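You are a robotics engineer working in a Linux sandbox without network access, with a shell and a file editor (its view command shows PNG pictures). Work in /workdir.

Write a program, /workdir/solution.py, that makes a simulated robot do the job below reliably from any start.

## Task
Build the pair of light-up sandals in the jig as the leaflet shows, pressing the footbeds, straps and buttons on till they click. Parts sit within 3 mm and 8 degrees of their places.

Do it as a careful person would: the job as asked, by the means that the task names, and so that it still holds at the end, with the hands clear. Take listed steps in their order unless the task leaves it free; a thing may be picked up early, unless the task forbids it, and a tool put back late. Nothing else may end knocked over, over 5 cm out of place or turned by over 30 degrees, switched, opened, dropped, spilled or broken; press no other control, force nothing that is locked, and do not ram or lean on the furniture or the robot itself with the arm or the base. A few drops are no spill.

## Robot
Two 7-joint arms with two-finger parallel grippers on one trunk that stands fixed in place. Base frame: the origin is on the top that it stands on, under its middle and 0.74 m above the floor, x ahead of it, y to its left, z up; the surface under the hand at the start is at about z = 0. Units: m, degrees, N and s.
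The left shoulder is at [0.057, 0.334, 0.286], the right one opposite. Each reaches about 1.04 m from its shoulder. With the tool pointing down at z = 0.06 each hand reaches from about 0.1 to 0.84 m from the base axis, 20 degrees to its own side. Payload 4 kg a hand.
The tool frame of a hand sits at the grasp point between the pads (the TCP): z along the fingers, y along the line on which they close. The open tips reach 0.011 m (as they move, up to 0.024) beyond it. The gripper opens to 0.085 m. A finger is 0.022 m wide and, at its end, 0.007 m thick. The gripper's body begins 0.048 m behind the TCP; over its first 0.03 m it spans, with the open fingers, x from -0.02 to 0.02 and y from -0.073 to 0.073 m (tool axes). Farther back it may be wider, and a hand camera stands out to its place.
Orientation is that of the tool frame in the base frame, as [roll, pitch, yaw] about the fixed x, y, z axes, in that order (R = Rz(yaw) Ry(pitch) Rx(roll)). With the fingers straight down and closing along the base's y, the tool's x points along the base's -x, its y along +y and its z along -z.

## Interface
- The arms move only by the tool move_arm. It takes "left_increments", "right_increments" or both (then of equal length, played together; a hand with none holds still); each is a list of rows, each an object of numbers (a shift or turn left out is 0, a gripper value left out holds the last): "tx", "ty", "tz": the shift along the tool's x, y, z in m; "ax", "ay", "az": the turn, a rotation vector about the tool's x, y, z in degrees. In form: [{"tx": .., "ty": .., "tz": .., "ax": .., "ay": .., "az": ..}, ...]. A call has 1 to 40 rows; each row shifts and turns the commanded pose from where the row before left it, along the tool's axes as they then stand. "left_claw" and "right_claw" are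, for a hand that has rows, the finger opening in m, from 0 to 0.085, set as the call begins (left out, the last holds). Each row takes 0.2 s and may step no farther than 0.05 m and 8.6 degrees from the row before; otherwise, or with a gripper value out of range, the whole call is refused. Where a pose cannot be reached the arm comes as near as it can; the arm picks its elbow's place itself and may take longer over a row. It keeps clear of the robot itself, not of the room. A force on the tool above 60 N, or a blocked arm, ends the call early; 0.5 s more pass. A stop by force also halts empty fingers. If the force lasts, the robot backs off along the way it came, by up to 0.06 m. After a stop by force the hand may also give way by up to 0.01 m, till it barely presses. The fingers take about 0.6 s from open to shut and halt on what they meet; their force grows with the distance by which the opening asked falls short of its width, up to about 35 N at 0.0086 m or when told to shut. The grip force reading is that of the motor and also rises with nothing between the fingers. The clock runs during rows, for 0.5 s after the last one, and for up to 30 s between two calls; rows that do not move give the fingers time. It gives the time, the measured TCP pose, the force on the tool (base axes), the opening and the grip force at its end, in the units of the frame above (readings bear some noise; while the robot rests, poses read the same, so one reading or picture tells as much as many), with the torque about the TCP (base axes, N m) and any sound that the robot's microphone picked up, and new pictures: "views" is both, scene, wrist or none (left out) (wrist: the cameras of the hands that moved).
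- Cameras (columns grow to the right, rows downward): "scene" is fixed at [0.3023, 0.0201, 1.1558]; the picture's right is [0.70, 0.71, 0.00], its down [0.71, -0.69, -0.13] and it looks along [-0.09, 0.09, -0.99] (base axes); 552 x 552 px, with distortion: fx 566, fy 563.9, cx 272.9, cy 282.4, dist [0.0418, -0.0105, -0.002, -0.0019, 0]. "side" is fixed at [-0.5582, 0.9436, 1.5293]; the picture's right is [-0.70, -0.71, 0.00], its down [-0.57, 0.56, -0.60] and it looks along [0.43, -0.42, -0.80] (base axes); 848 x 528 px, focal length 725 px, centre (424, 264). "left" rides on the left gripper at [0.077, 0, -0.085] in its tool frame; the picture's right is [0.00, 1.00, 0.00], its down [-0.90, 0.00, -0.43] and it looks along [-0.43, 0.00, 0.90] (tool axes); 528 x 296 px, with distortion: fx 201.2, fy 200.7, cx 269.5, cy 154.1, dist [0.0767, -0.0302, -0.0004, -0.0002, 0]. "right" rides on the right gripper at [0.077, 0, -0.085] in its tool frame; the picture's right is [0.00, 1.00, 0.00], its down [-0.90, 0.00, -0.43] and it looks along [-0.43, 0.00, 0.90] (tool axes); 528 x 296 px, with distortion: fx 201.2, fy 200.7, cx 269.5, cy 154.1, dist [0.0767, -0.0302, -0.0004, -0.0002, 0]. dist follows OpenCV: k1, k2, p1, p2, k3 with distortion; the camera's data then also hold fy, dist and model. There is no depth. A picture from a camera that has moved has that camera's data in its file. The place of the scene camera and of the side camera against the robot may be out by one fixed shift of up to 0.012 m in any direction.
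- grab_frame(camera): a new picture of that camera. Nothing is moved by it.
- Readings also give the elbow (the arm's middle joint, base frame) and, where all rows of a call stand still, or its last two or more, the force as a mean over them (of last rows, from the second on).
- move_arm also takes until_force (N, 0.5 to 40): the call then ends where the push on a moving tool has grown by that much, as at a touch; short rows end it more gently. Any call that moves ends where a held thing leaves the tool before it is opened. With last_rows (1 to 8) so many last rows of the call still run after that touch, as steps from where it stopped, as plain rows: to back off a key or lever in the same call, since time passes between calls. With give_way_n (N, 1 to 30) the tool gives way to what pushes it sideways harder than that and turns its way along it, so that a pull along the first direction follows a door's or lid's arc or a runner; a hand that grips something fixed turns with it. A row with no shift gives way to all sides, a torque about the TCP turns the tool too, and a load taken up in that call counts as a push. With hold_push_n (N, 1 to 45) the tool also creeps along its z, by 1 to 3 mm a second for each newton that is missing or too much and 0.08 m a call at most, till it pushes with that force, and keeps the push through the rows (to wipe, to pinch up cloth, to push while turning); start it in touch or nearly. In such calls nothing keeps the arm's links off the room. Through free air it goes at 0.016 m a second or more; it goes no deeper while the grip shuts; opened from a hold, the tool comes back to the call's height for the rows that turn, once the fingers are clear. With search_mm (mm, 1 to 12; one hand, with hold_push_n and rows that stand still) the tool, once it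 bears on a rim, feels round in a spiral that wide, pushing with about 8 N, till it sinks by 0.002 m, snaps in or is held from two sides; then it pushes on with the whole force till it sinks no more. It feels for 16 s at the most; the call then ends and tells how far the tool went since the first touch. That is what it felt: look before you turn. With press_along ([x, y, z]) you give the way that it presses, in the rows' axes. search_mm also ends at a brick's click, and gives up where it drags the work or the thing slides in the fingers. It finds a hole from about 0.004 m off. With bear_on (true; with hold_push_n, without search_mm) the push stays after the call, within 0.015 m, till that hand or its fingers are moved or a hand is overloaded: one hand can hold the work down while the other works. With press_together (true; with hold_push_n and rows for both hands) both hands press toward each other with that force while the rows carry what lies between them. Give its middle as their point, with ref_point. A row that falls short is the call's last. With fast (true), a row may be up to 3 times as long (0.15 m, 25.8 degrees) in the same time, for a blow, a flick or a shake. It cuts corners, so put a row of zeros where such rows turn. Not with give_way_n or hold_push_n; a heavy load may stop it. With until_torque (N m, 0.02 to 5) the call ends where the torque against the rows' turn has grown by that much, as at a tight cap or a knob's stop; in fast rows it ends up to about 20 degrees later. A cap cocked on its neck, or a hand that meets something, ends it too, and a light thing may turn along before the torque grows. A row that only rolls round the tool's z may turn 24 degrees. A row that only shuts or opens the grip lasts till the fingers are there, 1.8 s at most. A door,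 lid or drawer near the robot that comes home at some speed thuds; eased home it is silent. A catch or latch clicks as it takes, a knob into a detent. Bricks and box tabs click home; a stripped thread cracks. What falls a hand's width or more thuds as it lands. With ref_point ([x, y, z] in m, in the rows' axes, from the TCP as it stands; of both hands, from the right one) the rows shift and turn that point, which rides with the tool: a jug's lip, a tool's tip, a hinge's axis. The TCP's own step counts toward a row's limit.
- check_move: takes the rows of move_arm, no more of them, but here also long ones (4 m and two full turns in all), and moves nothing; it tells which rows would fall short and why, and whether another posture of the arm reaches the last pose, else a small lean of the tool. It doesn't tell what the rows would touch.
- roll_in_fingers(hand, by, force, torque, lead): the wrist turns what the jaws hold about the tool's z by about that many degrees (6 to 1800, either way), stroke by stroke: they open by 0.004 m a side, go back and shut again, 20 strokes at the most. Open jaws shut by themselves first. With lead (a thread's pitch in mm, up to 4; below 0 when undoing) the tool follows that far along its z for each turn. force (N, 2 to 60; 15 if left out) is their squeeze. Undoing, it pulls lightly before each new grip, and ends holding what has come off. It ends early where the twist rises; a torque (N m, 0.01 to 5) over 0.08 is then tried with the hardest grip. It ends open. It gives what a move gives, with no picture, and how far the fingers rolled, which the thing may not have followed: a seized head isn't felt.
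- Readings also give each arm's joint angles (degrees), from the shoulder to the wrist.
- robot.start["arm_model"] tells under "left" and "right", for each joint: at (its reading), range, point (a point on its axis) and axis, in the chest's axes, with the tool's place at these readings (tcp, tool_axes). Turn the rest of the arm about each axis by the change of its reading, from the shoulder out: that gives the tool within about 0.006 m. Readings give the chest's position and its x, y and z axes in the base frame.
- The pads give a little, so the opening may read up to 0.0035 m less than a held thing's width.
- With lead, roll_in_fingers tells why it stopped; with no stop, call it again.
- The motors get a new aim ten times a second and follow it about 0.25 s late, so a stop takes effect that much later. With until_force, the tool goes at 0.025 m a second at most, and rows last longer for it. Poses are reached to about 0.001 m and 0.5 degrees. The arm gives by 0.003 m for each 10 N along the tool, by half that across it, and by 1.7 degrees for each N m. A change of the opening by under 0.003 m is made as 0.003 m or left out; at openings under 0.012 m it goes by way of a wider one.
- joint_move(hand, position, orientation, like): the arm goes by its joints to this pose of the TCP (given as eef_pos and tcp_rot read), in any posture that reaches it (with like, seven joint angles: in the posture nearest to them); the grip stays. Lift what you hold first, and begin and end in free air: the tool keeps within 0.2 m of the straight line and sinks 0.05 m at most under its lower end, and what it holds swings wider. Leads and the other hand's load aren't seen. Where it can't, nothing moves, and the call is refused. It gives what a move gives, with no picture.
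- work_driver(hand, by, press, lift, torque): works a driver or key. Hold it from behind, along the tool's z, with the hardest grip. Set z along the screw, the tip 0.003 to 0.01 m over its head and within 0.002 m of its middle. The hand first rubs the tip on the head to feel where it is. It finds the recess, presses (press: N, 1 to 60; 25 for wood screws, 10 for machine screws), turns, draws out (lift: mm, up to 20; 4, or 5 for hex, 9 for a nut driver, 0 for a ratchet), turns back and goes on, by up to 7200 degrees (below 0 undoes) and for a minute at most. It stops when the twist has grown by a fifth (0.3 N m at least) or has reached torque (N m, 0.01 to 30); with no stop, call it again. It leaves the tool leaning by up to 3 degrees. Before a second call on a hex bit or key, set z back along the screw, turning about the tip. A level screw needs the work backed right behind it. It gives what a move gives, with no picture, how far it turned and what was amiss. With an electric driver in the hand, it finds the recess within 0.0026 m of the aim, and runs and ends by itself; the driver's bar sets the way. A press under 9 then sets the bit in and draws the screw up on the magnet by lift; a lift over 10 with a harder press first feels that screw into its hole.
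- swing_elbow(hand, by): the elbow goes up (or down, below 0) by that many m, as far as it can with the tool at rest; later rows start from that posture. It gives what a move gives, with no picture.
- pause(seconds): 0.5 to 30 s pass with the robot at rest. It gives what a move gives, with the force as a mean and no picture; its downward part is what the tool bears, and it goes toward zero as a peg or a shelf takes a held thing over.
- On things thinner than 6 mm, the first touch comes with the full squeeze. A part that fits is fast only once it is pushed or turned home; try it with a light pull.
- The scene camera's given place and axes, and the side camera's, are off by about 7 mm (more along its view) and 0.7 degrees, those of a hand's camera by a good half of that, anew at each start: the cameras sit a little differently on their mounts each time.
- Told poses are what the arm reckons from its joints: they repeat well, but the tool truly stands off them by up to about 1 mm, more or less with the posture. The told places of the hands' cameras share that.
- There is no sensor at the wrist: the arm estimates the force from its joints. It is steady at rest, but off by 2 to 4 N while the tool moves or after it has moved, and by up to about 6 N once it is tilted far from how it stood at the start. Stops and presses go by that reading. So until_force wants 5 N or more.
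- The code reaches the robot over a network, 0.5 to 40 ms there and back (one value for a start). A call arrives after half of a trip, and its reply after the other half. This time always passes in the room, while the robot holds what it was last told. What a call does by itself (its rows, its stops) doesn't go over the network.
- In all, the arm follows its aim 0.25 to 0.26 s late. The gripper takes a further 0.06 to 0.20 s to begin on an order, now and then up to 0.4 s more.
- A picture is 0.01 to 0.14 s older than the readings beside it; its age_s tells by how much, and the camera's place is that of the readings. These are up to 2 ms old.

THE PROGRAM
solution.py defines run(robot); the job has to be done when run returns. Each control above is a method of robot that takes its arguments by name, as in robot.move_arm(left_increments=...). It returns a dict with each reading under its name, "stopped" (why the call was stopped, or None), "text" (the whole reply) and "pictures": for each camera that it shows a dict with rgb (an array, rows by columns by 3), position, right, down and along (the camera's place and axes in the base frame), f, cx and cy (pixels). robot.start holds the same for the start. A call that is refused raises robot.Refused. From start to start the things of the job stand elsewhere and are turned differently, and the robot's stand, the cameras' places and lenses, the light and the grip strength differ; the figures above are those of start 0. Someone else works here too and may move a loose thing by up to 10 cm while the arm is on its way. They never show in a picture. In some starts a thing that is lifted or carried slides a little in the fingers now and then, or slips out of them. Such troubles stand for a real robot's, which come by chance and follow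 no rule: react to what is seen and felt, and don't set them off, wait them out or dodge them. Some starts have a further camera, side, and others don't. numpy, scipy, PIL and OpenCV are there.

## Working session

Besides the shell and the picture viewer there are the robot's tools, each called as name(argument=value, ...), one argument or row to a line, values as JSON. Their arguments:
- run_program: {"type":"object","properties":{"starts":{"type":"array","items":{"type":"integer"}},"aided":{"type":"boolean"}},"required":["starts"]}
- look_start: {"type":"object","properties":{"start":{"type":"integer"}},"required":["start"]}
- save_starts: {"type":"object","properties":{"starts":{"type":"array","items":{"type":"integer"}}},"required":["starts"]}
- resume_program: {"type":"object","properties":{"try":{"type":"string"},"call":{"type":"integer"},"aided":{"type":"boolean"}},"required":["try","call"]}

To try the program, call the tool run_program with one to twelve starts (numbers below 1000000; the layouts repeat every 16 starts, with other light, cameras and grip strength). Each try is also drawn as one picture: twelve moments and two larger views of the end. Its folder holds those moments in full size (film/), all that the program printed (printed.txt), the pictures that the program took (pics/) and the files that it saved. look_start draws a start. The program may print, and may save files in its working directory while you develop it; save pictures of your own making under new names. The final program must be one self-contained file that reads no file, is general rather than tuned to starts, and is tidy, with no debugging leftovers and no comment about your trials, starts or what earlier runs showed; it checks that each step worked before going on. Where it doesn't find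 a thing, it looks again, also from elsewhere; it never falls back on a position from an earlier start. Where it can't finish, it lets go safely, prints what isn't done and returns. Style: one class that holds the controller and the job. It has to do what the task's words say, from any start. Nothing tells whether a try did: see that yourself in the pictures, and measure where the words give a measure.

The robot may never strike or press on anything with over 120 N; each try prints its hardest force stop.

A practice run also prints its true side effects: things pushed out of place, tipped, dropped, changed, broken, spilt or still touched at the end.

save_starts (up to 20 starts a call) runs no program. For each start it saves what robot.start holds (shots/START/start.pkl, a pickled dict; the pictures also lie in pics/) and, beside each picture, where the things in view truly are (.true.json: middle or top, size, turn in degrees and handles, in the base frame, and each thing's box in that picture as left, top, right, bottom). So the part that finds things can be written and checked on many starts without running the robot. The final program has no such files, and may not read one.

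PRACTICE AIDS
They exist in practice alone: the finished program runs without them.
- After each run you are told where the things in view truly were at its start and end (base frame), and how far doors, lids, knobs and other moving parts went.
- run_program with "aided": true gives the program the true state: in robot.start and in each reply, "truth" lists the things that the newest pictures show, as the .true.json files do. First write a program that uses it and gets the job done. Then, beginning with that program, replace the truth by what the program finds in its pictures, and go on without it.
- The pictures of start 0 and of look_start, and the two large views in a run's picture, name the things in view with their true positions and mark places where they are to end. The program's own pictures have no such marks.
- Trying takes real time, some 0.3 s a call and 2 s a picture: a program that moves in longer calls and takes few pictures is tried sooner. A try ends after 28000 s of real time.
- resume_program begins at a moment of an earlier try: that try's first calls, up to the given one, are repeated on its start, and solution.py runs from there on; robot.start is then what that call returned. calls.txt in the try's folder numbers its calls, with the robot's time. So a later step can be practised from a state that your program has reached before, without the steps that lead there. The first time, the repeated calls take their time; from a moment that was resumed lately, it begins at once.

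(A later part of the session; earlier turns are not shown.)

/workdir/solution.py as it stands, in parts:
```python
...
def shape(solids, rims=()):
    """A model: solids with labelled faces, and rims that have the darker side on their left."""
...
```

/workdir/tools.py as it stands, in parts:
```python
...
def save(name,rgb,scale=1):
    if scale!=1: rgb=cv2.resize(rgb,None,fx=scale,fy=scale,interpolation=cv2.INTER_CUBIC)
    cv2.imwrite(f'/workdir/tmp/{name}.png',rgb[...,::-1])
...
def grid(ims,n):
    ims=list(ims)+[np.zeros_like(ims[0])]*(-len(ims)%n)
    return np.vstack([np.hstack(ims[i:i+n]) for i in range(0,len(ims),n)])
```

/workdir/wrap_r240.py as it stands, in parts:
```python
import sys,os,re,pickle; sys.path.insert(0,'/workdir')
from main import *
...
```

run_program(
  starts=[272,273,274,275,276,277,278,279,280,281,282,283],
  aided=false,
)

```text
start 272: the program ran to its end; ended at 1227 s after 822 calls; force stops 0; side effects: none; picture: runs/045_start272/film.png
truly, at the start (base frame, m): left outsole middle [0.219, 0.353, 0.009], turned -96.0 degrees; light module middle [0.244, 0.709, 0.004], turned -136.0 degrees; arch shank middle [0.336, 0.633, 0.004], turned -110.0 degrees; ball cushion middle [0.079, 0.432, 0.004], turned -171.0 degrees; right outsole middle [0.334, 0.018, 0.009], turned -98.0 degrees; light module middle [0.378, -0.252, 0.004], turned -174.0 degrees; arch shank middle [0.331, -0.254, 0.004], turned -91.0 degrees; ball cushion middle [0.098, -0.084, 0.004], turned 46.0 degrees; left footbed middle [0.271, -0.118, 0.005], turned -94.0 degrees; toe strap middle [0.116, 0.641, 0.025], turned -154.0 degrees; flower button middle [0.387, 0.501, 0.005], turned -124.0 degrees; instep strap middle [0.418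, 0.196, 0.03], turned -137.0 degrees; round button middle [0.449, 0.099, 0.005], turned -141.0 degrees; heel strap middle [0.432, 0.434, 0.023], turned -68.0 degrees; right footbed middle [0.268, 0.486, 0.005], turned -61.0 degrees; toe strap middle [0.509, -0.094, 0.025], turned 177.0 degrees
truly, at the end (base frame, m): left outsole middle [0.277, 0.224, 0.019], turned -90.0 degrees; light module middle [0.221, 0.223, 0.019], turned 90.0 degrees; arch shank middle [0.266, 0.224, 0.019], turned 90.0 degrees; ball cushion middle [0.318, 0.223, 0.019], turned -5.0 degrees; right outsole middle [0.276, 0.117, 0.019], turned -91.0 degrees; light module middle [0.221, 0.117, 0.019], turned -90.0 degrees; arch shank middle [0.266, 0.117, 0.019], turned -90.0 degrees; ball cushion middle [0.318, 0.116, 0.019], turned 104.0 degrees; left footbed middle [0.277, 0.224, 0.029], turned -90.0 degrees; toe strap middle [0.316, 0.223, 0.044], turned 90.0 degrees; flower button middle [0.316, 0.223, 0.069], turned -150.0 degrees; instep strap middle [0.274, 0.224, 0.049], turned -90.0 degrees; round button middle [0.274, 0.224, 0.08], turned -77.0 degrees; heel strap middle [0.211, 0.224, 0.042], turned -90.0 degrees; right footbed middle [0.276, 0.117, 0.029], turned -90.0 degrees; toe strap middle [0.315, 0.116, 0.044], turned -91.0 degrees
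[1071 s] round button for the left sandal: it isn't where it was
[1227 s] both sandals are built

start 273: the program ran to its end; ended at 1441 s after 884 calls; force stops 0; side effects: none; picture: runs/045_start273/film.png
truly, at the start (base frame, m): left outsole middle [0.272, 0.24, 0.009], turned -92.0 degrees; light module middle [0.092, 0.41, 0.004], turned -144.0 degrees; arch shank middle [0.248, 0.574, 0.004], turned -110.0 degrees; ball cushion middle [0.009, 0.466, 0.004], turned -24.0 degrees; right outsole middle [0.316, -0.083, 0.009], turned -91.0 degrees; light module middle [0.266, -0.425, 0.004], turned -28.0 degrees; arch shank middle [0.168, -0.404, 0.004], turned -49.0 degrees; ball cushion middle [0.493, -0.369, 0.004], turned 133.0 degrees; left footbed middle [0.216, -0.212, 0.005], turned -123.0 degrees; toe strap middle [0.116, 0.585, 0.025], turned 108.0 degrees; flower button middle [0.195, 0.435, 0.005], turned -122.0 degrees; instep strap middle [0.417, 0.279, 0.03], turned 43.0 degrees; round button middle [0.212, 0.508, 0.005], turned -42.0 degrees; heel strap middle [0.333, 0.498, 0.023], turned -97.0 degrees; right footbed middle [0.345, 0.384, 0.005], turned -89.0 degrees; toe strap middle [0.187, -0.495, 0.025], turned -164.0 degrees
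truly, at the end (base frame, m): left outsole middle [0.277, 0.124, 0.019], turned -90.0 degrees; light module middle [0.221, 0.123, 0.019], turned -90.0 degrees; arch shank middle [0.265, 0.124, 0.019], turned 91.0 degrees; ball cushion middle [0.318, 0.124, 0.019], turned -99.0 degrees; right outsole middle [0.276, 0.017, 0.019], turned -90.0 degrees; light module middle [0.22, 0.016, 0.019], turned -89.0 degrees; arch shank middle [0.265, 0.017, 0.019], turned -90.0 degrees; ball cushion middle [0.316, 0.017, 0.019], turned 163.0 degrees; left footbed middle [0.277, 0.124, 0.029], turned -90.0 degrees; toe strap middle [0.316, 0.123, 0.044], turned -90.0 degrees; flower button middle [0.316, 0.123, 0.069], turned -89.0 degrees; instep strap middle [0.274, 0.124, 0.049], turned 90.0 degrees; round button middle [0.274, 0.124, 0.08], turned -102.0 degrees; heel strap middle [0.211, 0.124, 0.042], turned -90.0 degrees; right footbed middle [0.276, 0.017, 0.03], turned -89.0 degrees; toe strap middle [0.315, 0.017, 0.044], turned -90.0 degrees
[1441 s] both sandals are built

start 274: the program ran to its end; ended at 1204 s after 795 calls; force stops 0; side effects: none; picture: runs/045_start274/film.png
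truly, at the start (base frame, m): left outsole middle [0.221, 0.24, 0.009], turned -84.0 degrees; light module middle [0.016, 0.403, 0.004], turned -157.0 degrees; arch shank middle [0.263, 0.512, 0.004], turned -122.0 degrees; ball cushion middle [0.062, 0.566, 0.004], turned 129.0 degrees; right outsole middle [0.158, -0.094, 0.009], turned -116.0 degrees; arch shank middle [0.189, -0.346, 0.004], turned -57.0 degrees; ball cushion middle [-0.006, -0.215, 0.004], turned 157.0 degrees; left footbed middle [0.208, -0.242, 0.005], turned -94.0 degrees; toe strap middle [0.396, 0.301, 0.025], turned 108.0 degrees; flower button middle [0.362, 0.193, 0.005], turned -51.0 degrees; instep strap middle [0.248, 0.582, 0.03], turned 123.0 degrees; round button middle [0.261, 0.454, 0.005], turned -20.0 degrees; heel strap middle [0.366, 0.507, 0.023], turned -32.0 degrees; right footbed middle [0.216, 0.389, 0.005], turned -98.0 degrees; toe strap middle [0.35, -0.255, 0.025], turned -6.0 degrees; flower button middle [0.395, -0.076, 0.005], turned -34.0 degrees
truly, at the end (base frame, m): left outsole middle [0.276, 0.124, 0.019], turned -90.0 degrees; light module middle [0.221, 0.124, 0.019], turned 89.0 degrees; arch shank middle [0.266, 0.124, 0.019], turned 90.0 degrees; ball cushion middle [0.318, 0.124, 0.019], turned 110.0 degrees; right outsole middle [0.275, 0.017, 0.019], turned -90.0 degrees; arch shank middle [0.264, 0.017, 0.019], turned -90.0 degrees; left footbed middle [0.276, 0.124, 0.029], turned -90.0 degrees; toe strap middle [0.315, 0.123, 0.044], turned 89.0 degrees; flower button middle [0.315, 0.123, 0.069], turned -151.0 degrees; instep strap middle [0.273, 0.124, 0.049], turned 90.0 degrees; round button middle [0.273, 0.124, 0.08], turned -10.0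 degrees; heel strap middle [0.211, 0.124, 0.042], turned -90.0 degrees; right footbed middle [0.275, 0.017, 0.029], turned -90.0 degrees; toe strap middle [0.314, 0.017, 0.044], turned 90.0 degrees; flower button middle [0.314, 0.017, 0.069], turned -33.0 degrees; instep strap middle [0.272, 0.017, 0.049], turned 90.0 degrees
[566 s] ball cushion for the right sandal: it isn't where it was
[1204 s] both sandals are built

start 275: the program ran to its end; ended at 1671 s after 979 calls; force stops 0; side effects: none; picture: runs/045_start275/film.png
truly, at the start (base frame, m): left outsole middle [0.22, 0.098, 0.009], turned -91.0 degrees; light module middle [0.343, 0.029, 0.004], turned -167.0 degrees; arch shank middle [0.079, 0.256, 0.004], turned -124.0 degrees; ball cushion middle [0.457, 0.208, 0.004], turned -83.0 degrees; right outsole middle [0.274, -0.233, 0.009], turned -87.0 degrees; light module middle [-0.029, -0.453, 0.004], turned -149.0 degrees; arch shank middle [0.215, -0.541, 0.004], turned -110.0 degrees; ball cushion middle [0.084, -0.454, 0.004], turned -155.0 degrees; left footbed middle [0.25, -0.356, 0.005], turned -65.0 degrees; toe strap middle [0.152, 0.465, 0.025], turned -31.0 degrees; flower button middle [0.428, 0.327, 0.005], turned -178.0 degrees; instep strap middle [-0.055, 0.159, 0.03], turned 126.0 degrees; round button middle [0.235, 0.3, 0.005], turned -81.0 degrees; heel strap middle [-0.067, 0.339, 0.023], turned -169.0 degrees; right footbed middle [0.26, 0.23, 0.005], turned -102.0 degrees; toe strap middle [0.155, -0.622, 0.025], turned 86.0 degrees
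truly, at the end (base frame, m): left outsole middle [0.226, -0.026, 0.019], turned -90.0 degrees; light module middle [0.171, -0.026, 0.019], turned -90.0 degrees; arch shank middle [0.216, -0.027, 0.019], turned -90.0 degrees; right outsole middle [0.226, -0.133, 0.019], turned -90.0 degrees; light module middle [0.17, -0.133, 0.019], turned 91.0 degrees; ball cushion middle [0.267, -0.133, 0.019], turned 84.0 degrees; left footbed middle [0.227, -0.026, 0.03], turned -91.0 degrees; toe strap middle [0.265, -0.027, 0.044], turned -90.0 degrees; flower button middle [0.265, -0.027, 0.069], turned 149.0 degrees; instep strap middle [0.223, -0.026, 0.049], turned 90.0 degrees; round button middle [0.223, -0.026, 0.08], turned -111.0 degrees; heel strap middle [0.161, -0.026, 0.042], turned -91.0 degrees; right footbed middle [0.226, -0.133, 0.029], turned -89.0 degrees; toe strap middle [0.265, -0.132, 0.044], turned 90.0 degrees; flower button middle [0.265, -0.132, 0.069], turned -150.0 degrees; instep strap middle [0.223, -0.133, 0.049], turned -90.0 degrees
[190 s] left outsole for the left sandal: it isn't where it was
[488 s] light module for the right sandal: it slipped out of the fingers
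[610 s] arch shank for the left sandal: it slipped out of the fingers
[1250 s] heel strap for the left sandal: it slipped out of the fingers
[1671 s] both sandals are built

start 276: the program ran to its end; ended at 1278 s after 825 calls; force stops 0; side effects: none; picture: runs/045_start276/film.png
truly, at the start (base frame, m): left outsole middle [0.277, 0.146, 0.009], turned -105.0 degrees; light module middle [0.233, 0.487, 0.004], turned -132.0 degrees; arch shank middle [0.166, 0.462, 0.004], turned -95.0 degrees; ball cushion middle [0.412, 0.001, 0.004], turned -57.0 degrees; right outsole middle [0.241, -0.221, 0.009], turned -95.0 degrees; light module middle [0.123, -0.419, 0.004], turned 166.0 degrees; arch shank middle [0.221, -0.426, 0.004], turned -102.0 degrees; ball cushion middle [0.345, -0.54, 0.004], turned 91.0 degrees; left footbed middle [0.296, -0.331, 0.005], turned -93.0 degrees; toe strap middle [0.24, 0.349, 0.025], turned -49.0 degrees; flower button middle [0.475, 0.289, 0.005], turned 29.0 degrees; instep strap middle [0.079, 0.248, 0.03], turned 173.0 degrees; round button middle [0.418, 0.263, 0.005], turned -20.0 degrees; heel strap middle [0.346, 0.454, 0.023], turned 127.0 degrees; right footbed middle [0.251, 0.258, 0.005], turned -90.0 degrees; toe strap middle [0.44, -0.464, 0.025], turned -35.0 degrees
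truly, at the end (base frame, m): left outsole middle [0.276, 0.023, 0.019], turned -91.0 degrees; light module middle [0.22, 0.024, 0.019], turned 89.0 degrees; arch shank middle [0.266, 0.023, 0.019], turned 89.0 degrees; ball cushion middle [0.317, 0.023, 0.019], turned -57.0 degrees; right outsole middle [0.276, -0.083, 0.019], turned -89.0 degrees; arch shank middle [0.265, -0.083, 0.019], turned -89.0 degrees; ball cushion middle [0.317, -0.082, 0.019], turned -179.0 degrees; left footbed middle [0.276, 0.023, 0.029], turned -91.0 degrees; toe strap middle [0.315, 0.023, 0.044], turned -91.0 degrees; flower button middle [0.315, 0.023, 0.069], turned 30.0 degrees; instep strap middle [0.273, 0.023, 0.049], turned 90.0 degrees; round button middle [0.273, 0.023, 0.08], turned -21.0 degrees; heel strap middle [0.21, 0.024, 0.042], turned -91.0 degrees; right footbed middle [0.276, -0.083, 0.029], turned -89.0 degrees; toe strap middle [0.315, -0.083, 0.044], turned 91.0 degrees; flower button middle [0.315, -0.083, 0.069], turned -29.0 degrees
[1278 s] both sandals are built

start 277: the program ran to its end; ended at 1312 s after 928 calls; force stops 0; side effects: none; picture: runs/045_start277/film.png
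truly, at the start (base frame, m): left outsole middle [0.274, 0.087, 0.009], turned -91.0 degrees; light module middle [0.163, 0.368, 0.004], turned -150.0 degrees; arch shank middle [0.284, 0.366, 0.004], turned -107.0 degrees; ball cushion middle [0.346, 0.323, 0.004], turned -56.0 degrees; right outsole middle [0.274, -0.257, 0.009], turned -86.0 degrees; light module middle [0.323, -0.54, 0.004], turned 86.0 degrees; arch shank middle [0.176, -0.544, 0.004], turned -102.0 degrees; ball cushion middle [0.468, -0.373, 0.004], turned 174.0 degrees; left footbed middle [0.294, -0.36, 0.005], turned -91.0 degrees; toe strap middle [0.401, 0.055, 0.025], turned 68.0 degrees; flower button middle [0.293, 0.287, 0.005], turned -30.0 degrees; instep strap middle [0.082, 0.057, 0.03], turned 36.0 degrees; round button middle [0.115, -0.003, 0.005], turned -167.0 degrees; heel strap middle [0.153, 0.244, 0.023], turned 52.0 degrees; right footbed middle [0.29, 0.19, 0.005], turned -83.0 degrees; toe strap middle [0.217, -0.438, 0.025], turned -159.0 degrees
truly, at the end (base frame, m): left outsole middle [0.276, -0.026, 0.019], turned -90.0 degrees; light module middle [0.22, -0.026, 0.019], turned -89.0 degrees; arch shank middle [0.266, -0.027, 0.019], turned 89.0 degrees; ball cushion middle [0.317, -0.027, 0.019], turned -91.0 degrees; right outsole middle [0.277, -0.133, 0.019], turned -90.0 degrees; arch shank middle [0.267, -0.133, 0.019], turned -90.0 degrees; ball cushion middle [0.318, -0.133, 0.019], turned -157.0 degrees; left footbed middle [0.276, -0.026, 0.03], turned -90.0 degrees; toe strap middle [0.315, -0.027, 0.044], turned 90.0 degrees; flower button middle [0.315, -0.027, 0.069], turned -31.0 degrees; instep strap middle [0.273, -0.026, 0.049],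 turned 90.0 degrees; round button middle [0.273, -0.026, 0.08], turned 147.0 degrees; heel strap middle [0.211, -0.026, 0.042], turned -90.0 degrees; right footbed middle [0.277, -0.133, 0.029], turned -90.0 degrees; toe strap middle [0.316, -0.133, 0.044], turned -90.0 degrees; flower button middle [0.316, -0.133, 0.069], turned -91.0 degrees
[496 s] ball cushion for the left sandal: it isn't where it was
[1312 s] both sandals are built

start 278: the program ran to its end; ended at 1430 s after 895 calls; force stops 0; side effects: none; picture: runs/045_start278/film.png
truly, at the start (base frame, m): left outsole middle [0.169, 0.041, 0.009], turned -79.0 degrees; light module middle [0.365, 0.261, 0.004], turned -112.0 degrees; arch shank middle [0.274, 0.322, 0.004], turned -88.0 degrees; ball cushion middle [0.306, 0.241, 0.004], turned -173.0 degrees; right outsole middle [0.212, -0.318, 0.009], turned -86.0 degrees; light module middle [0.283, -0.663, 0.004], turned 122.0 degrees; arch shank middle [0.126, -0.544, 0.004], turned -53.0 degrees; ball cushion middle [-0.014, -0.459, 0.004], turned 115.0 degrees; left footbed middle [0.237, -0.436, 0.005], turned -86.0 degrees; toe strap middle [0.35, 0.051, 0.025], turned 133.0 degrees; flower button middle [0.123, 0.141, 0.005], turned -104.0 degrees; instep strap middle [0.395, 0.149, 0.03], turned -62.0 degrees; round button middle [0.055, 0.17, 0.005], turned -141.0 degrees; heel strap middle [0.204, 0.257, 0.023], turned 6.0 degrees; right footbed middle [0.24, 0.153, 0.005], turned -87.0 degrees; toe strap middle [0.101, -0.424, 0.025], turned -24.0 degrees
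truly, at the end (base frame, m): left outsole middle [0.276, -0.077, 0.019], turned -89.0 degrees; light module middle [0.22, -0.078, 0.019], turned -89.0 degrees; arch shank middle [0.265, -0.077, 0.019], turned -89.0 degrees; ball cushion middle [0.317, -0.076, 0.019], turned 156.0 degrees; right outsole middle [0.277, -0.183, 0.019], turned -90.0 degrees; light module middle [0.221, -0.183, 0.019], turned -90.0 degrees; arch shank middle [0.266, -0.183, 0.019], turned -90.0 degrees; left footbed middle [0.276, -0.077, 0.029], turned -89.0 degrees; toe strap middle [0.315, -0.077, 0.044], turned 91.0 degrees; flower button middle [0.315, -0.077, 0.069], turned -149.0 degrees; instep strap middle [0.273, -0.077, 0.049], turned -89.0 degrees; round button middle [0.273, -0.077, 0.08], turned -171.0 degrees; heel strap middle [0.21, -0.077, 0.042], turned -90.0 degrees; right footbed middle [0.277, -0.183, 0.029], turned -89.0 degrees; toe strap middle [0.316, -0.183, 0.044], turned -90.0 degrees; flower button middle [0.316, -0.183, 0.069], turned -89.0 degrees
[413 s] arch shank for the left sandal: it doesn't sit in its seat
[558 s] arch shank for the left sandal: it isn't where it was
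[1430 s] both sandals are built

start 279: the program ran to its end; ended at 1538 s after 981 calls; force stops 0; side effects: none; picture: runs/045_start279/film.png
truly, at the start (base frame, m): left outsole middle [0.258, 0.072, 0.009], turned -88.0 degrees; light module middle [0.189, 0.299, 0.004], turned -42.0 degrees; arch shank middle [0.26, 0.372, 0.004], turned -124.0 degrees; ball cushion middle [0.314, 0.294, 0.004], turned 6.0 degrees; right outsole middle [0.218, -0.277, 0.009], turned -89.0 degrees; light module middle [0.389, -0.518, 0.004], turned -107.0 degrees; arch shank middle [0.14, -0.515, 0.004], turned -111.0 degrees; ball cushion middle [0.299, -0.509, 0.004], turned -12.0 degrees; left footbed middle [0.256, -0.382, 0.005], turned -89.0 degrees; toe strap middle [0.178, 0.44, 0.025], turned -42.0 degrees; flower button middle [-0.018, 0.24, 0.005], turned -30.0 degrees; instep strap middle [0.446, 0.177, 0.03], turned -116.0 degrees; round button middle [0.283, 0.428, 0.005], turned 72.0 degrees; heel strap middle [-0.043, 0.095, 0.023], turned 180.0 degrees; right footbed middle [0.25, 0.198, 0.005], turned -99.0 degrees; toe strap middle [0.312, -0.588, 0.025], turned -166.0 degrees
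truly, at the end (base frame, m): left outsole middle [0.226, -0.027, 0.019], turned -90.0 degrees; light module middle [0.17, -0.026, 0.019], turned -89.0 degrees; arch shank middle [0.216, -0.027, 0.019], turned -89.0 degrees; ball cushion middle [0.267, -0.027, 0.019], turned -54.0 degrees; right outsole middle [0.226, -0.133, 0.019], turned -90.0 degrees; light module middle [0.171, -0.133, 0.019], turned 90.0 degrees; left footbed middle [0.226, -0.027, 0.029], turned -90.0 degrees; toe strap middle [0.265, -0.027, 0.044], turned -90.0 degrees; flower button middle [0.265, -0.027, 0.069], turned -90.0 degrees; instep strap middle [0.223, -0.027, 0.049], turned -90.0 degrees; round button middle [0.223, -0.027, 0.08], turned 12.0 degrees; heel strap middle [0.161, -0.027, 0.042], turned -90.0 degrees; right footbed middle [0.226, -0.133, 0.029], turned -90.0 degrees; toe strap middle [0.265, -0.133, 0.044], turned -90.0 degrees; flower button middle [0.265, -0.133, 0.069], turned 30.0 degrees; instep strap middle [0.223, -0.133, 0.049], turned 90.0 degrees
[613 s] ball cushion for the left sandal: the fingers didn't get hold of it
[1538 s] both sandals are built

start 280: the program ran to its end; ended at 1272 s after 813 calls; force stops 0; side effects: none; picture: runs/045_start280/film.png
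truly, at the start (base frame, m): left outsole middle [0.237, 0.232, 0.009], turned -96.0 degrees; light module middle [0.377, 0.322, 0.004], turned 105.0 degrees; arch shank middle [0.319, 0.493, 0.004], turned -131.0 degrees; ball cushion middle [0.387, 0.543, 0.004], turned -122.0 degrees; right outsole middle [0.281, -0.094, 0.009], turned -86.0 degrees; light module middle [0.187, -0.3, 0.004], turned 132.0 degrees; arch shank middle [0.274, -0.35, 0.004], turned -102.0 degrees; ball cushion middle [0.339, -0.331, 0.004], turned -140.0 degrees; left footbed middle [0.294, -0.209, 0.005], turned -72.0 degrees; toe strap middle [0.146, 0.556, 0.025], turned -17.0 degrees; flower button middle [0.33, 0.446, 0.005], turned -77.0 degrees; instep strap middle [0.266, 0.603, 0.03], turned 112.0 degrees; round button middle [0.467, 0.44, 0.005], turned -59.0 degrees; heel strap middle [0.094, 0.465, 0.023], turned -106.0 degrees; right footbed middle [0.256, 0.336, 0.005], turned -96.0 degrees; toe strap middle [0.196, -0.461, 0.025], turned -45.0 degrees
truly, at the end (base frame, m): left outsole middle [0.276, 0.123, 0.019], turned -90.0 degrees; light module middle [0.221, 0.123, 0.019], turned 90.0 degrees; right outsole middle [0.277, 0.017, 0.019], turned -90.0 degrees; light module middle [0.221, 0.017, 0.019], turned 90.0 degrees; left footbed middle [0.276, 0.123, 0.029], turned -90.0 degrees; toe strap middle [0.315, 0.123, 0.044], turned -90.0 degrees; flower button middle [0.315, 0.123, 0.069], turned -149.0 degrees; instep strap middle [0.273, 0.123, 0.049], turned 89.0 degrees; round button middle [0.273, 0.123, 0.08], turned -119.0 degrees; heel strap middle [0.211, 0.123, 0.042], turned -89.0 degrees; right footbed middle [0.277, 0.017, 0.029], turned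 -90.0 degrees; toe strap middle [0.316, 0.017, 0.044], turned 90.0 degrees; flower button middle [0.316, 0.017, 0.069], turned 152.0 degrees; instep strap middle [0.274, 0.017, 0.049], turned 90.0 degrees; round button middle [0.274, 0.017, 0.08], turned 103.0 degrees; heel strap middle [0.211, 0.017, 0.042], turned -90.0 degrees
[197 s] right outsole for the right sandal: it isn't where it was
[660 s] toe strap for the right sandal: it isn't where it was
[833 s] instep strap for the right sandal: it has slid in the fingers
[942 s] heel strap for the left sandal: it isn't where it was
[971 s] heel strap for the left sandal: it isn't where it was
[1272 s] both sandals are built

start 281: the program ran to its end; ended at 1819 s after 1076 calls; force stops 0; side effects: none; picture: runs/045_start281/film.png
truly, at the start (base frame, m): left outsole middle [0.209, -0.016, 0.009], turned -100.0 degrees; light module middle [0.04, -0.102, 0.004], turned 63.0 degrees; arch shank middle [0.239, 0.262, 0.004], turned -64.0 degrees; ball cushion middle [0.372, 0.367, 0.004], turned 139.0 degrees; right outsole middle [0.271, -0.362, 0.009], turned -106.0 degrees; light module middle [0.183, -0.689, 0.004], turned 68.0 degrees; arch shank middle [0.119, -0.621, 0.004], turned -48.0 degrees; ball cushion middle [0.174, -0.583, 0.004], turned -178.0 degrees; left footbed middle [0.22, -0.497, 0.005], turned -77.0 degrees; toe strap middle [0.429, 0.091, 0.025], turned 85.0 degrees; flower button middle [0.024, 0.104, 0.005], turned -36.0 degrees; instep strap middle [0.011, 0.241, 0.03], turned 75.0 degrees; round button middle [0.381, -0.01, 0.005], turned 64.0 degrees; heel strap middle [0.189, 0.353, 0.023], turned -1.0 degrees; right footbed middle [0.209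, 0.119, 0.005], turned -71.0 degrees; toe strap middle [0.382, -0.621, 0.025], turned 17.0 degrees
truly, at the end (base frame, m): left outsole middle [0.227, -0.127, 0.019], turned -90.0 degrees; arch shank middle [0.217, -0.126, 0.019], turned -90.0 degrees; ball cushion middle [0.268, -0.126, 0.019], turned 78.0 degrees; right outsole middle [0.227, -0.233, 0.019], turned -90.0 degrees; arch shank middle [0.216, -0.233, 0.019], turned 91.0 degrees; left footbed middle [0.227, -0.127, 0.029], turned -90.0 degrees; toe strap middle [0.266, -0.127, 0.044], turned 89.0 degrees; flower button middle [0.266, -0.127, 0.069], turned -91.0 degrees; instep strap middle [0.224, -0.127, 0.049], turned -90.0 degrees; round button middle [0.224, -0.127, 0.08], turned 34.0 degrees; heel strap middle [0.161, -0.126, 0.042], turned -90.0 degrees; right footbed middle [0.227, -0.233, 0.029], turned -90.0 degrees; toe strap middle [0.266, -0.233, 0.044], turned 90.0 degrees; flower button middle [0.266, -0.233, 0.069], turned -151.0 degrees; instep strap middle [0.224, -0.233, 0.049], turned 90.0 degrees; round button middle [0.224, -0.233, 0.08], turned 43.0 degrees
[408 s] light module for the right sandal: it slipped out of the fingers
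[509 s] light module for the right sandal: it isn't where it was
[1120 s] instep strap for the left sandal: it slipped out of the fingers
[1819 s] both sandals are built

start 282: the program ran to its end; ended at 1528 s after 920 calls; force stops 0; side effects: none; picture: runs/045_start282/film.png
truly, at the start (base frame, m): left outsole middle [0.191, 0.047, 0.009], turned -83.0 degrees; light module middle [0.111, 0.26, 0.004], turned -69.0 degrees; arch shank middle [0.336, 0.246, 0.004], turned -125.0 degrees; ball cushion middle [0.423, 0.355, 0.004], turned -4.0 degrees; right outsole middle [0.23, -0.29, 0.009], turned -81.0 degrees; light module middle [0.124, -0.491, 0.004], turned -15.0 degrees; arch shank middle [0.215, -0.531, 0.004], turned -109.0 degrees; ball cushion middle [0.11, -0.564, 0.004], turned 177.0 degrees; left footbed middle [0.242, -0.409, 0.005], turned -110.0 degrees; toe strap middle [0.406, 0.088, 0.025], turned 125.0 degrees; flower button middle [0.35, 0.423, 0.005], turned 107.0 degrees; instep strap middle [0.319, 0.169, 0.03], turned 33.0 degrees; round button middle [0.43, -0.117, 0.005], turned -4.0 degrees; heel strap middle [0.456, 0.26, 0.023], turned 175.0 degrees; right footbed middle [0.187, 0.172, 0.005], turned -90.0 degrees; toe strap middle [0.276, -0.665, 0.025], turned 25.0 degrees
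truly, at the end (base frame, m): left outsole middle [0.275, -0.077, 0.019], turned -90.0 degrees; light module middle [0.22, -0.077, 0.019], turned -91.0 degrees; arch shank middle [0.265, -0.077, 0.019], turned -90.0 degrees; ball cushion middle [0.317, -0.077, 0.019], turned -65.0 degrees; right outsole middle [0.276, -0.183, 0.019], turned -90.0 degrees; ball cushion middle [0.318, -0.182, 0.019], turned -20.0 degrees; left footbed middle [0.275, -0.077, 0.029], turned -90.0 degrees; toe strap middle [0.314, -0.077, 0.044], turned 90.0 degrees; flower button middle [0.314, -0.077, 0.069], turned 31.0 degrees; instep strap middle [0.272, -0.077, 0.049], turned 90.0 degrees; round button middle [0.272, -0.077, 0.08], turned -34.0 degrees; heel strap middle [0.21, -0.077, 0.042], turned -90.0 degrees; right footbed middle [0.276, -0.183, 0.029], turned -90.0 degrees; toe strap middle [0.315, -0.183, 0.044], turned 91.0 degrees; flower button middle [0.315, -0.183, 0.069], turned -150.0 degrees; instep strap middle [0.273, -0.183, 0.049], turned -90.0 degrees
[300 s] light module for the left sandal: it isn't where it was
[965 s] heel strap for the left sandal: it slipped out of the fingers
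[1528 s] both sandals are built

start 283: the program ran to its end; ended at 1303 s after 834 calls; force stops 0; side effects: none; picture: runs/045_start283/film.png
truly, at the start (base frame, m): left outsole middle [0.304, 0.146, 0.009], turned -85.0 degrees; light module middle [0.399, 0.273, 0.004], turned 141.0 degrees; arch shank middle [0.309, 0.451, 0.004], turned -114.0 degrees; ball cushion middle [0.486, 0.164, 0.004], turned 34.0 degrees; right outsole middle [0.295, -0.229, 0.009], turned -90.0 degrees; light module middle [0.39, -0.347, 0.004], turned -37.0 degrees; arch shank middle [0.268, -0.507, 0.004], turned -102.0 degrees; ball cushion middle [0.327, -0.535, 0.004], turned 69.0 degrees; left footbed middle [0.251, -0.318, 0.005], turned -90.0 degrees; toe strap middle [0.164, 0.42, 0.025], turned 40.0 degrees; flower button middle [0.084, 0.518, 0.005], turned -28.0 degrees; instep strap middle [0.17, 0.335, 0.03], turned 171.0 degrees; round button middle [0.431, 0.397, 0.005], turned 79.0 degrees; heel strap middle [0.529, 0.452, 0.023], turned -108.0 degrees; right footbed middle [0.231, 0.26, 0.005], turned -90.0 degrees; toe strap middle [0.382, -0.423, 0.025], turned -66.0 degrees
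truly, at the end (base frame, m): left outsole middle [0.277, 0.023, 0.019], turned -90.0 degrees; light module middle [0.221, 0.022, 0.019], turned 89.0 degrees; arch shank middle [0.265, 0.023, 0.019], turned 90.0 degrees; ball cushion middle [0.318, 0.023, 0.019], turned -42.0 degrees; right outsole middle [0.277, -0.083, 0.019], turned -90.0 degrees; light module middle [0.221, -0.083, 0.019], turned 91.0 degrees; arch shank middle [0.267, -0.083, 0.019], turned -90.0 degrees; ball cushion middle [0.318, -0.083, 0.019], turned 160.0 degrees; left footbed middle [0.277, 0.023, 0.029], turned -90.0 degrees; toe strap middle [0.316, 0.023, 0.044], turned 90.0 degrees; flower button middle [0.316, 0.023, 0.069], turned -150.0 degrees; instep strap middle [0.274, 0.023, 0.049], turned 90.0 degrees; round button middle [0.274, 0.023, 0.08], turned 20.0 degrees; heel strap middle [0.211, 0.023, 0.042], turned -90.0 degrees; right footbed middle [0.277, -0.083, 0.029], turned -90.0 degrees; toe strap middle [0.316, -0.083, 0.044], turned -90.0 degrees
[1303 s] both sandals are built
```

```bash
cd /workdir; cmp solution.py main_045.py && cmp solution.py runs/045_start272/solution.py && echo same; ls runs/045_start272/film; cat > tmp/ends.py <<'E'
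import glob,cv2,json,numpy as np,sys
sys.path.insert(0,'/workdir'); import tools
ims=[]
for d in sorted(glob.glob('runs/045_start*')):
    f=sorted(glob.glob(d+'/film/*.png'))[-1]; im=cv2.imread(f)[...,::-1]
    hsv=cv2.cvtColor(im.copy(),cv2.COLOR_RGB2HSV); m=(abs(hsv[...,0].astype(int)-90)<7)&(hsv[...,1]>150)&(hsv[...,2]>60)
    k=cv2.GaussianBlur(m.astype(np.float32),None,25); y,x=np.unravel_index(k.argmax(),k.shape); h=int(im.shape[0]*0.16)
    c=cv2.warpAffine(im.copy(),np.array([[190/h,0,190-x*190/h],[0,190/h,190-y*190/h]]),(380,380),flags=cv2.INTER_CUBIC)
    cv2.putText(c,d[-3:],(3,18),0,0.7,(255,255,0),2); ims.append(c)
tools.save('a',tools.grid(ims,4))
E
./py tmp/ends.py; grep -n "open(\|pickle\|imwrite\|truth\|import dev" solution.py; grep -c "^class " solution.py
```

```text
same
00_0s.png
01_57s.png
02_108s.png
03_146s.png
04_210s.png
05_294s.png
06_410s.png
07_565s.png
08_778s.png
09_909s.png
10_1073s.png
11_1227s.png
1
```

View /workdir/tmp/a.png

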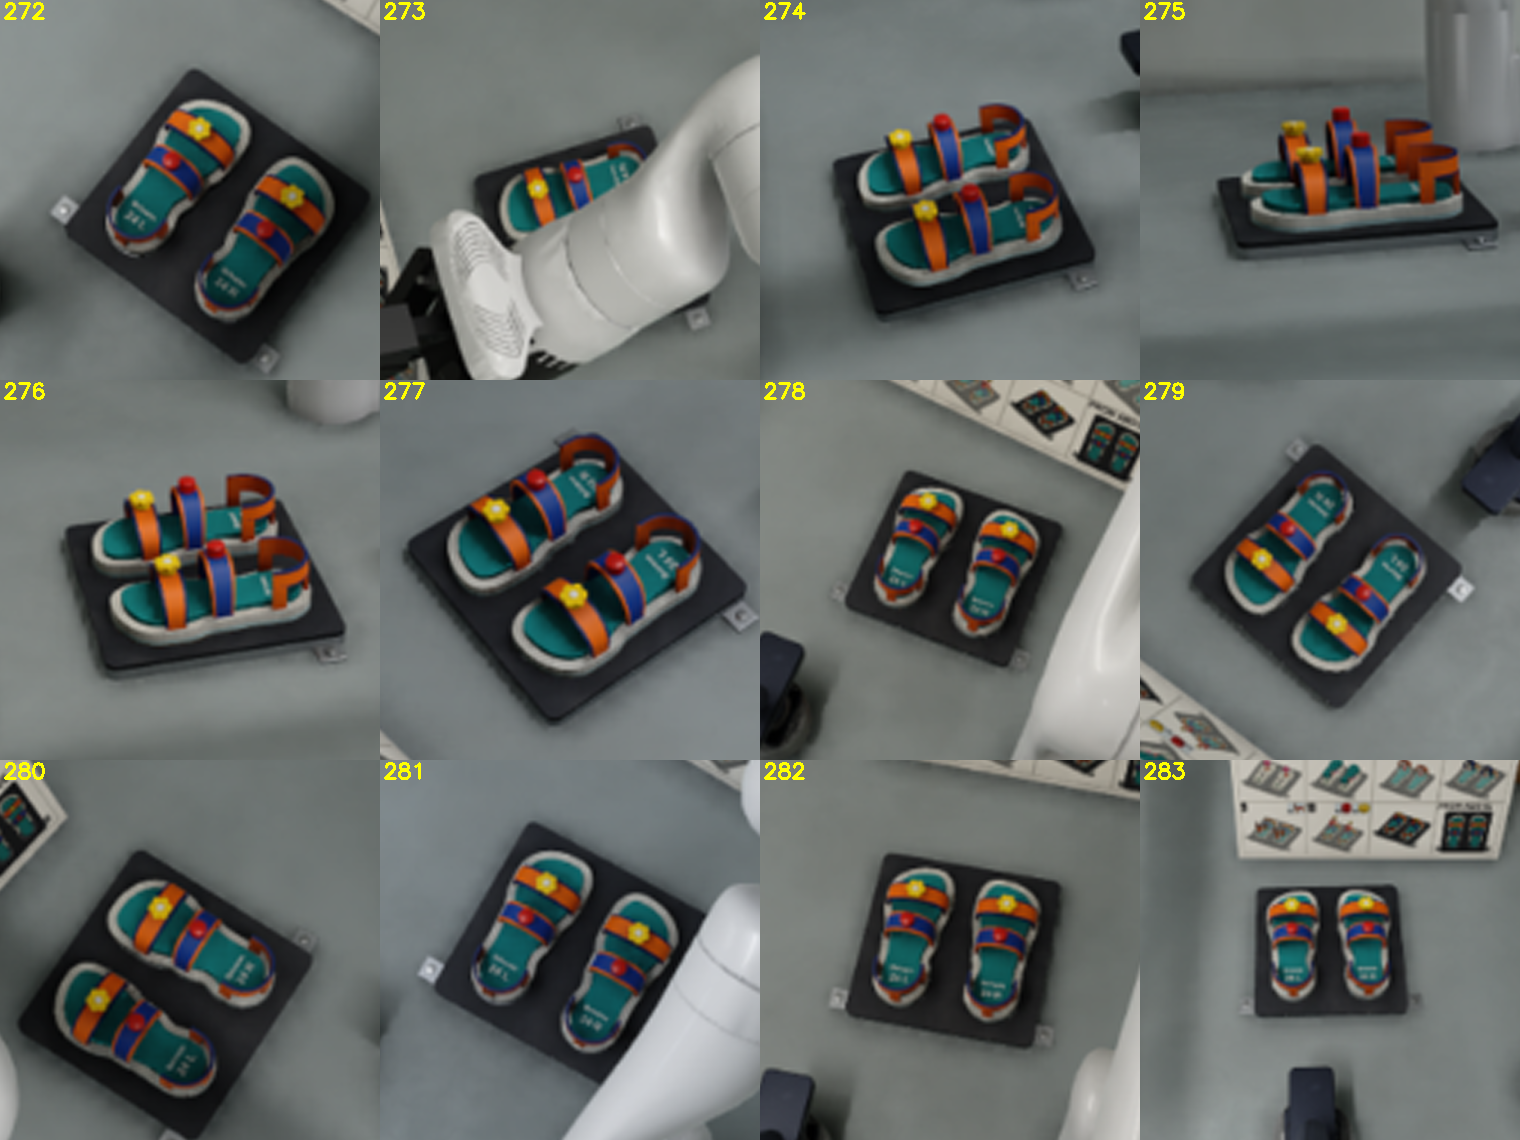

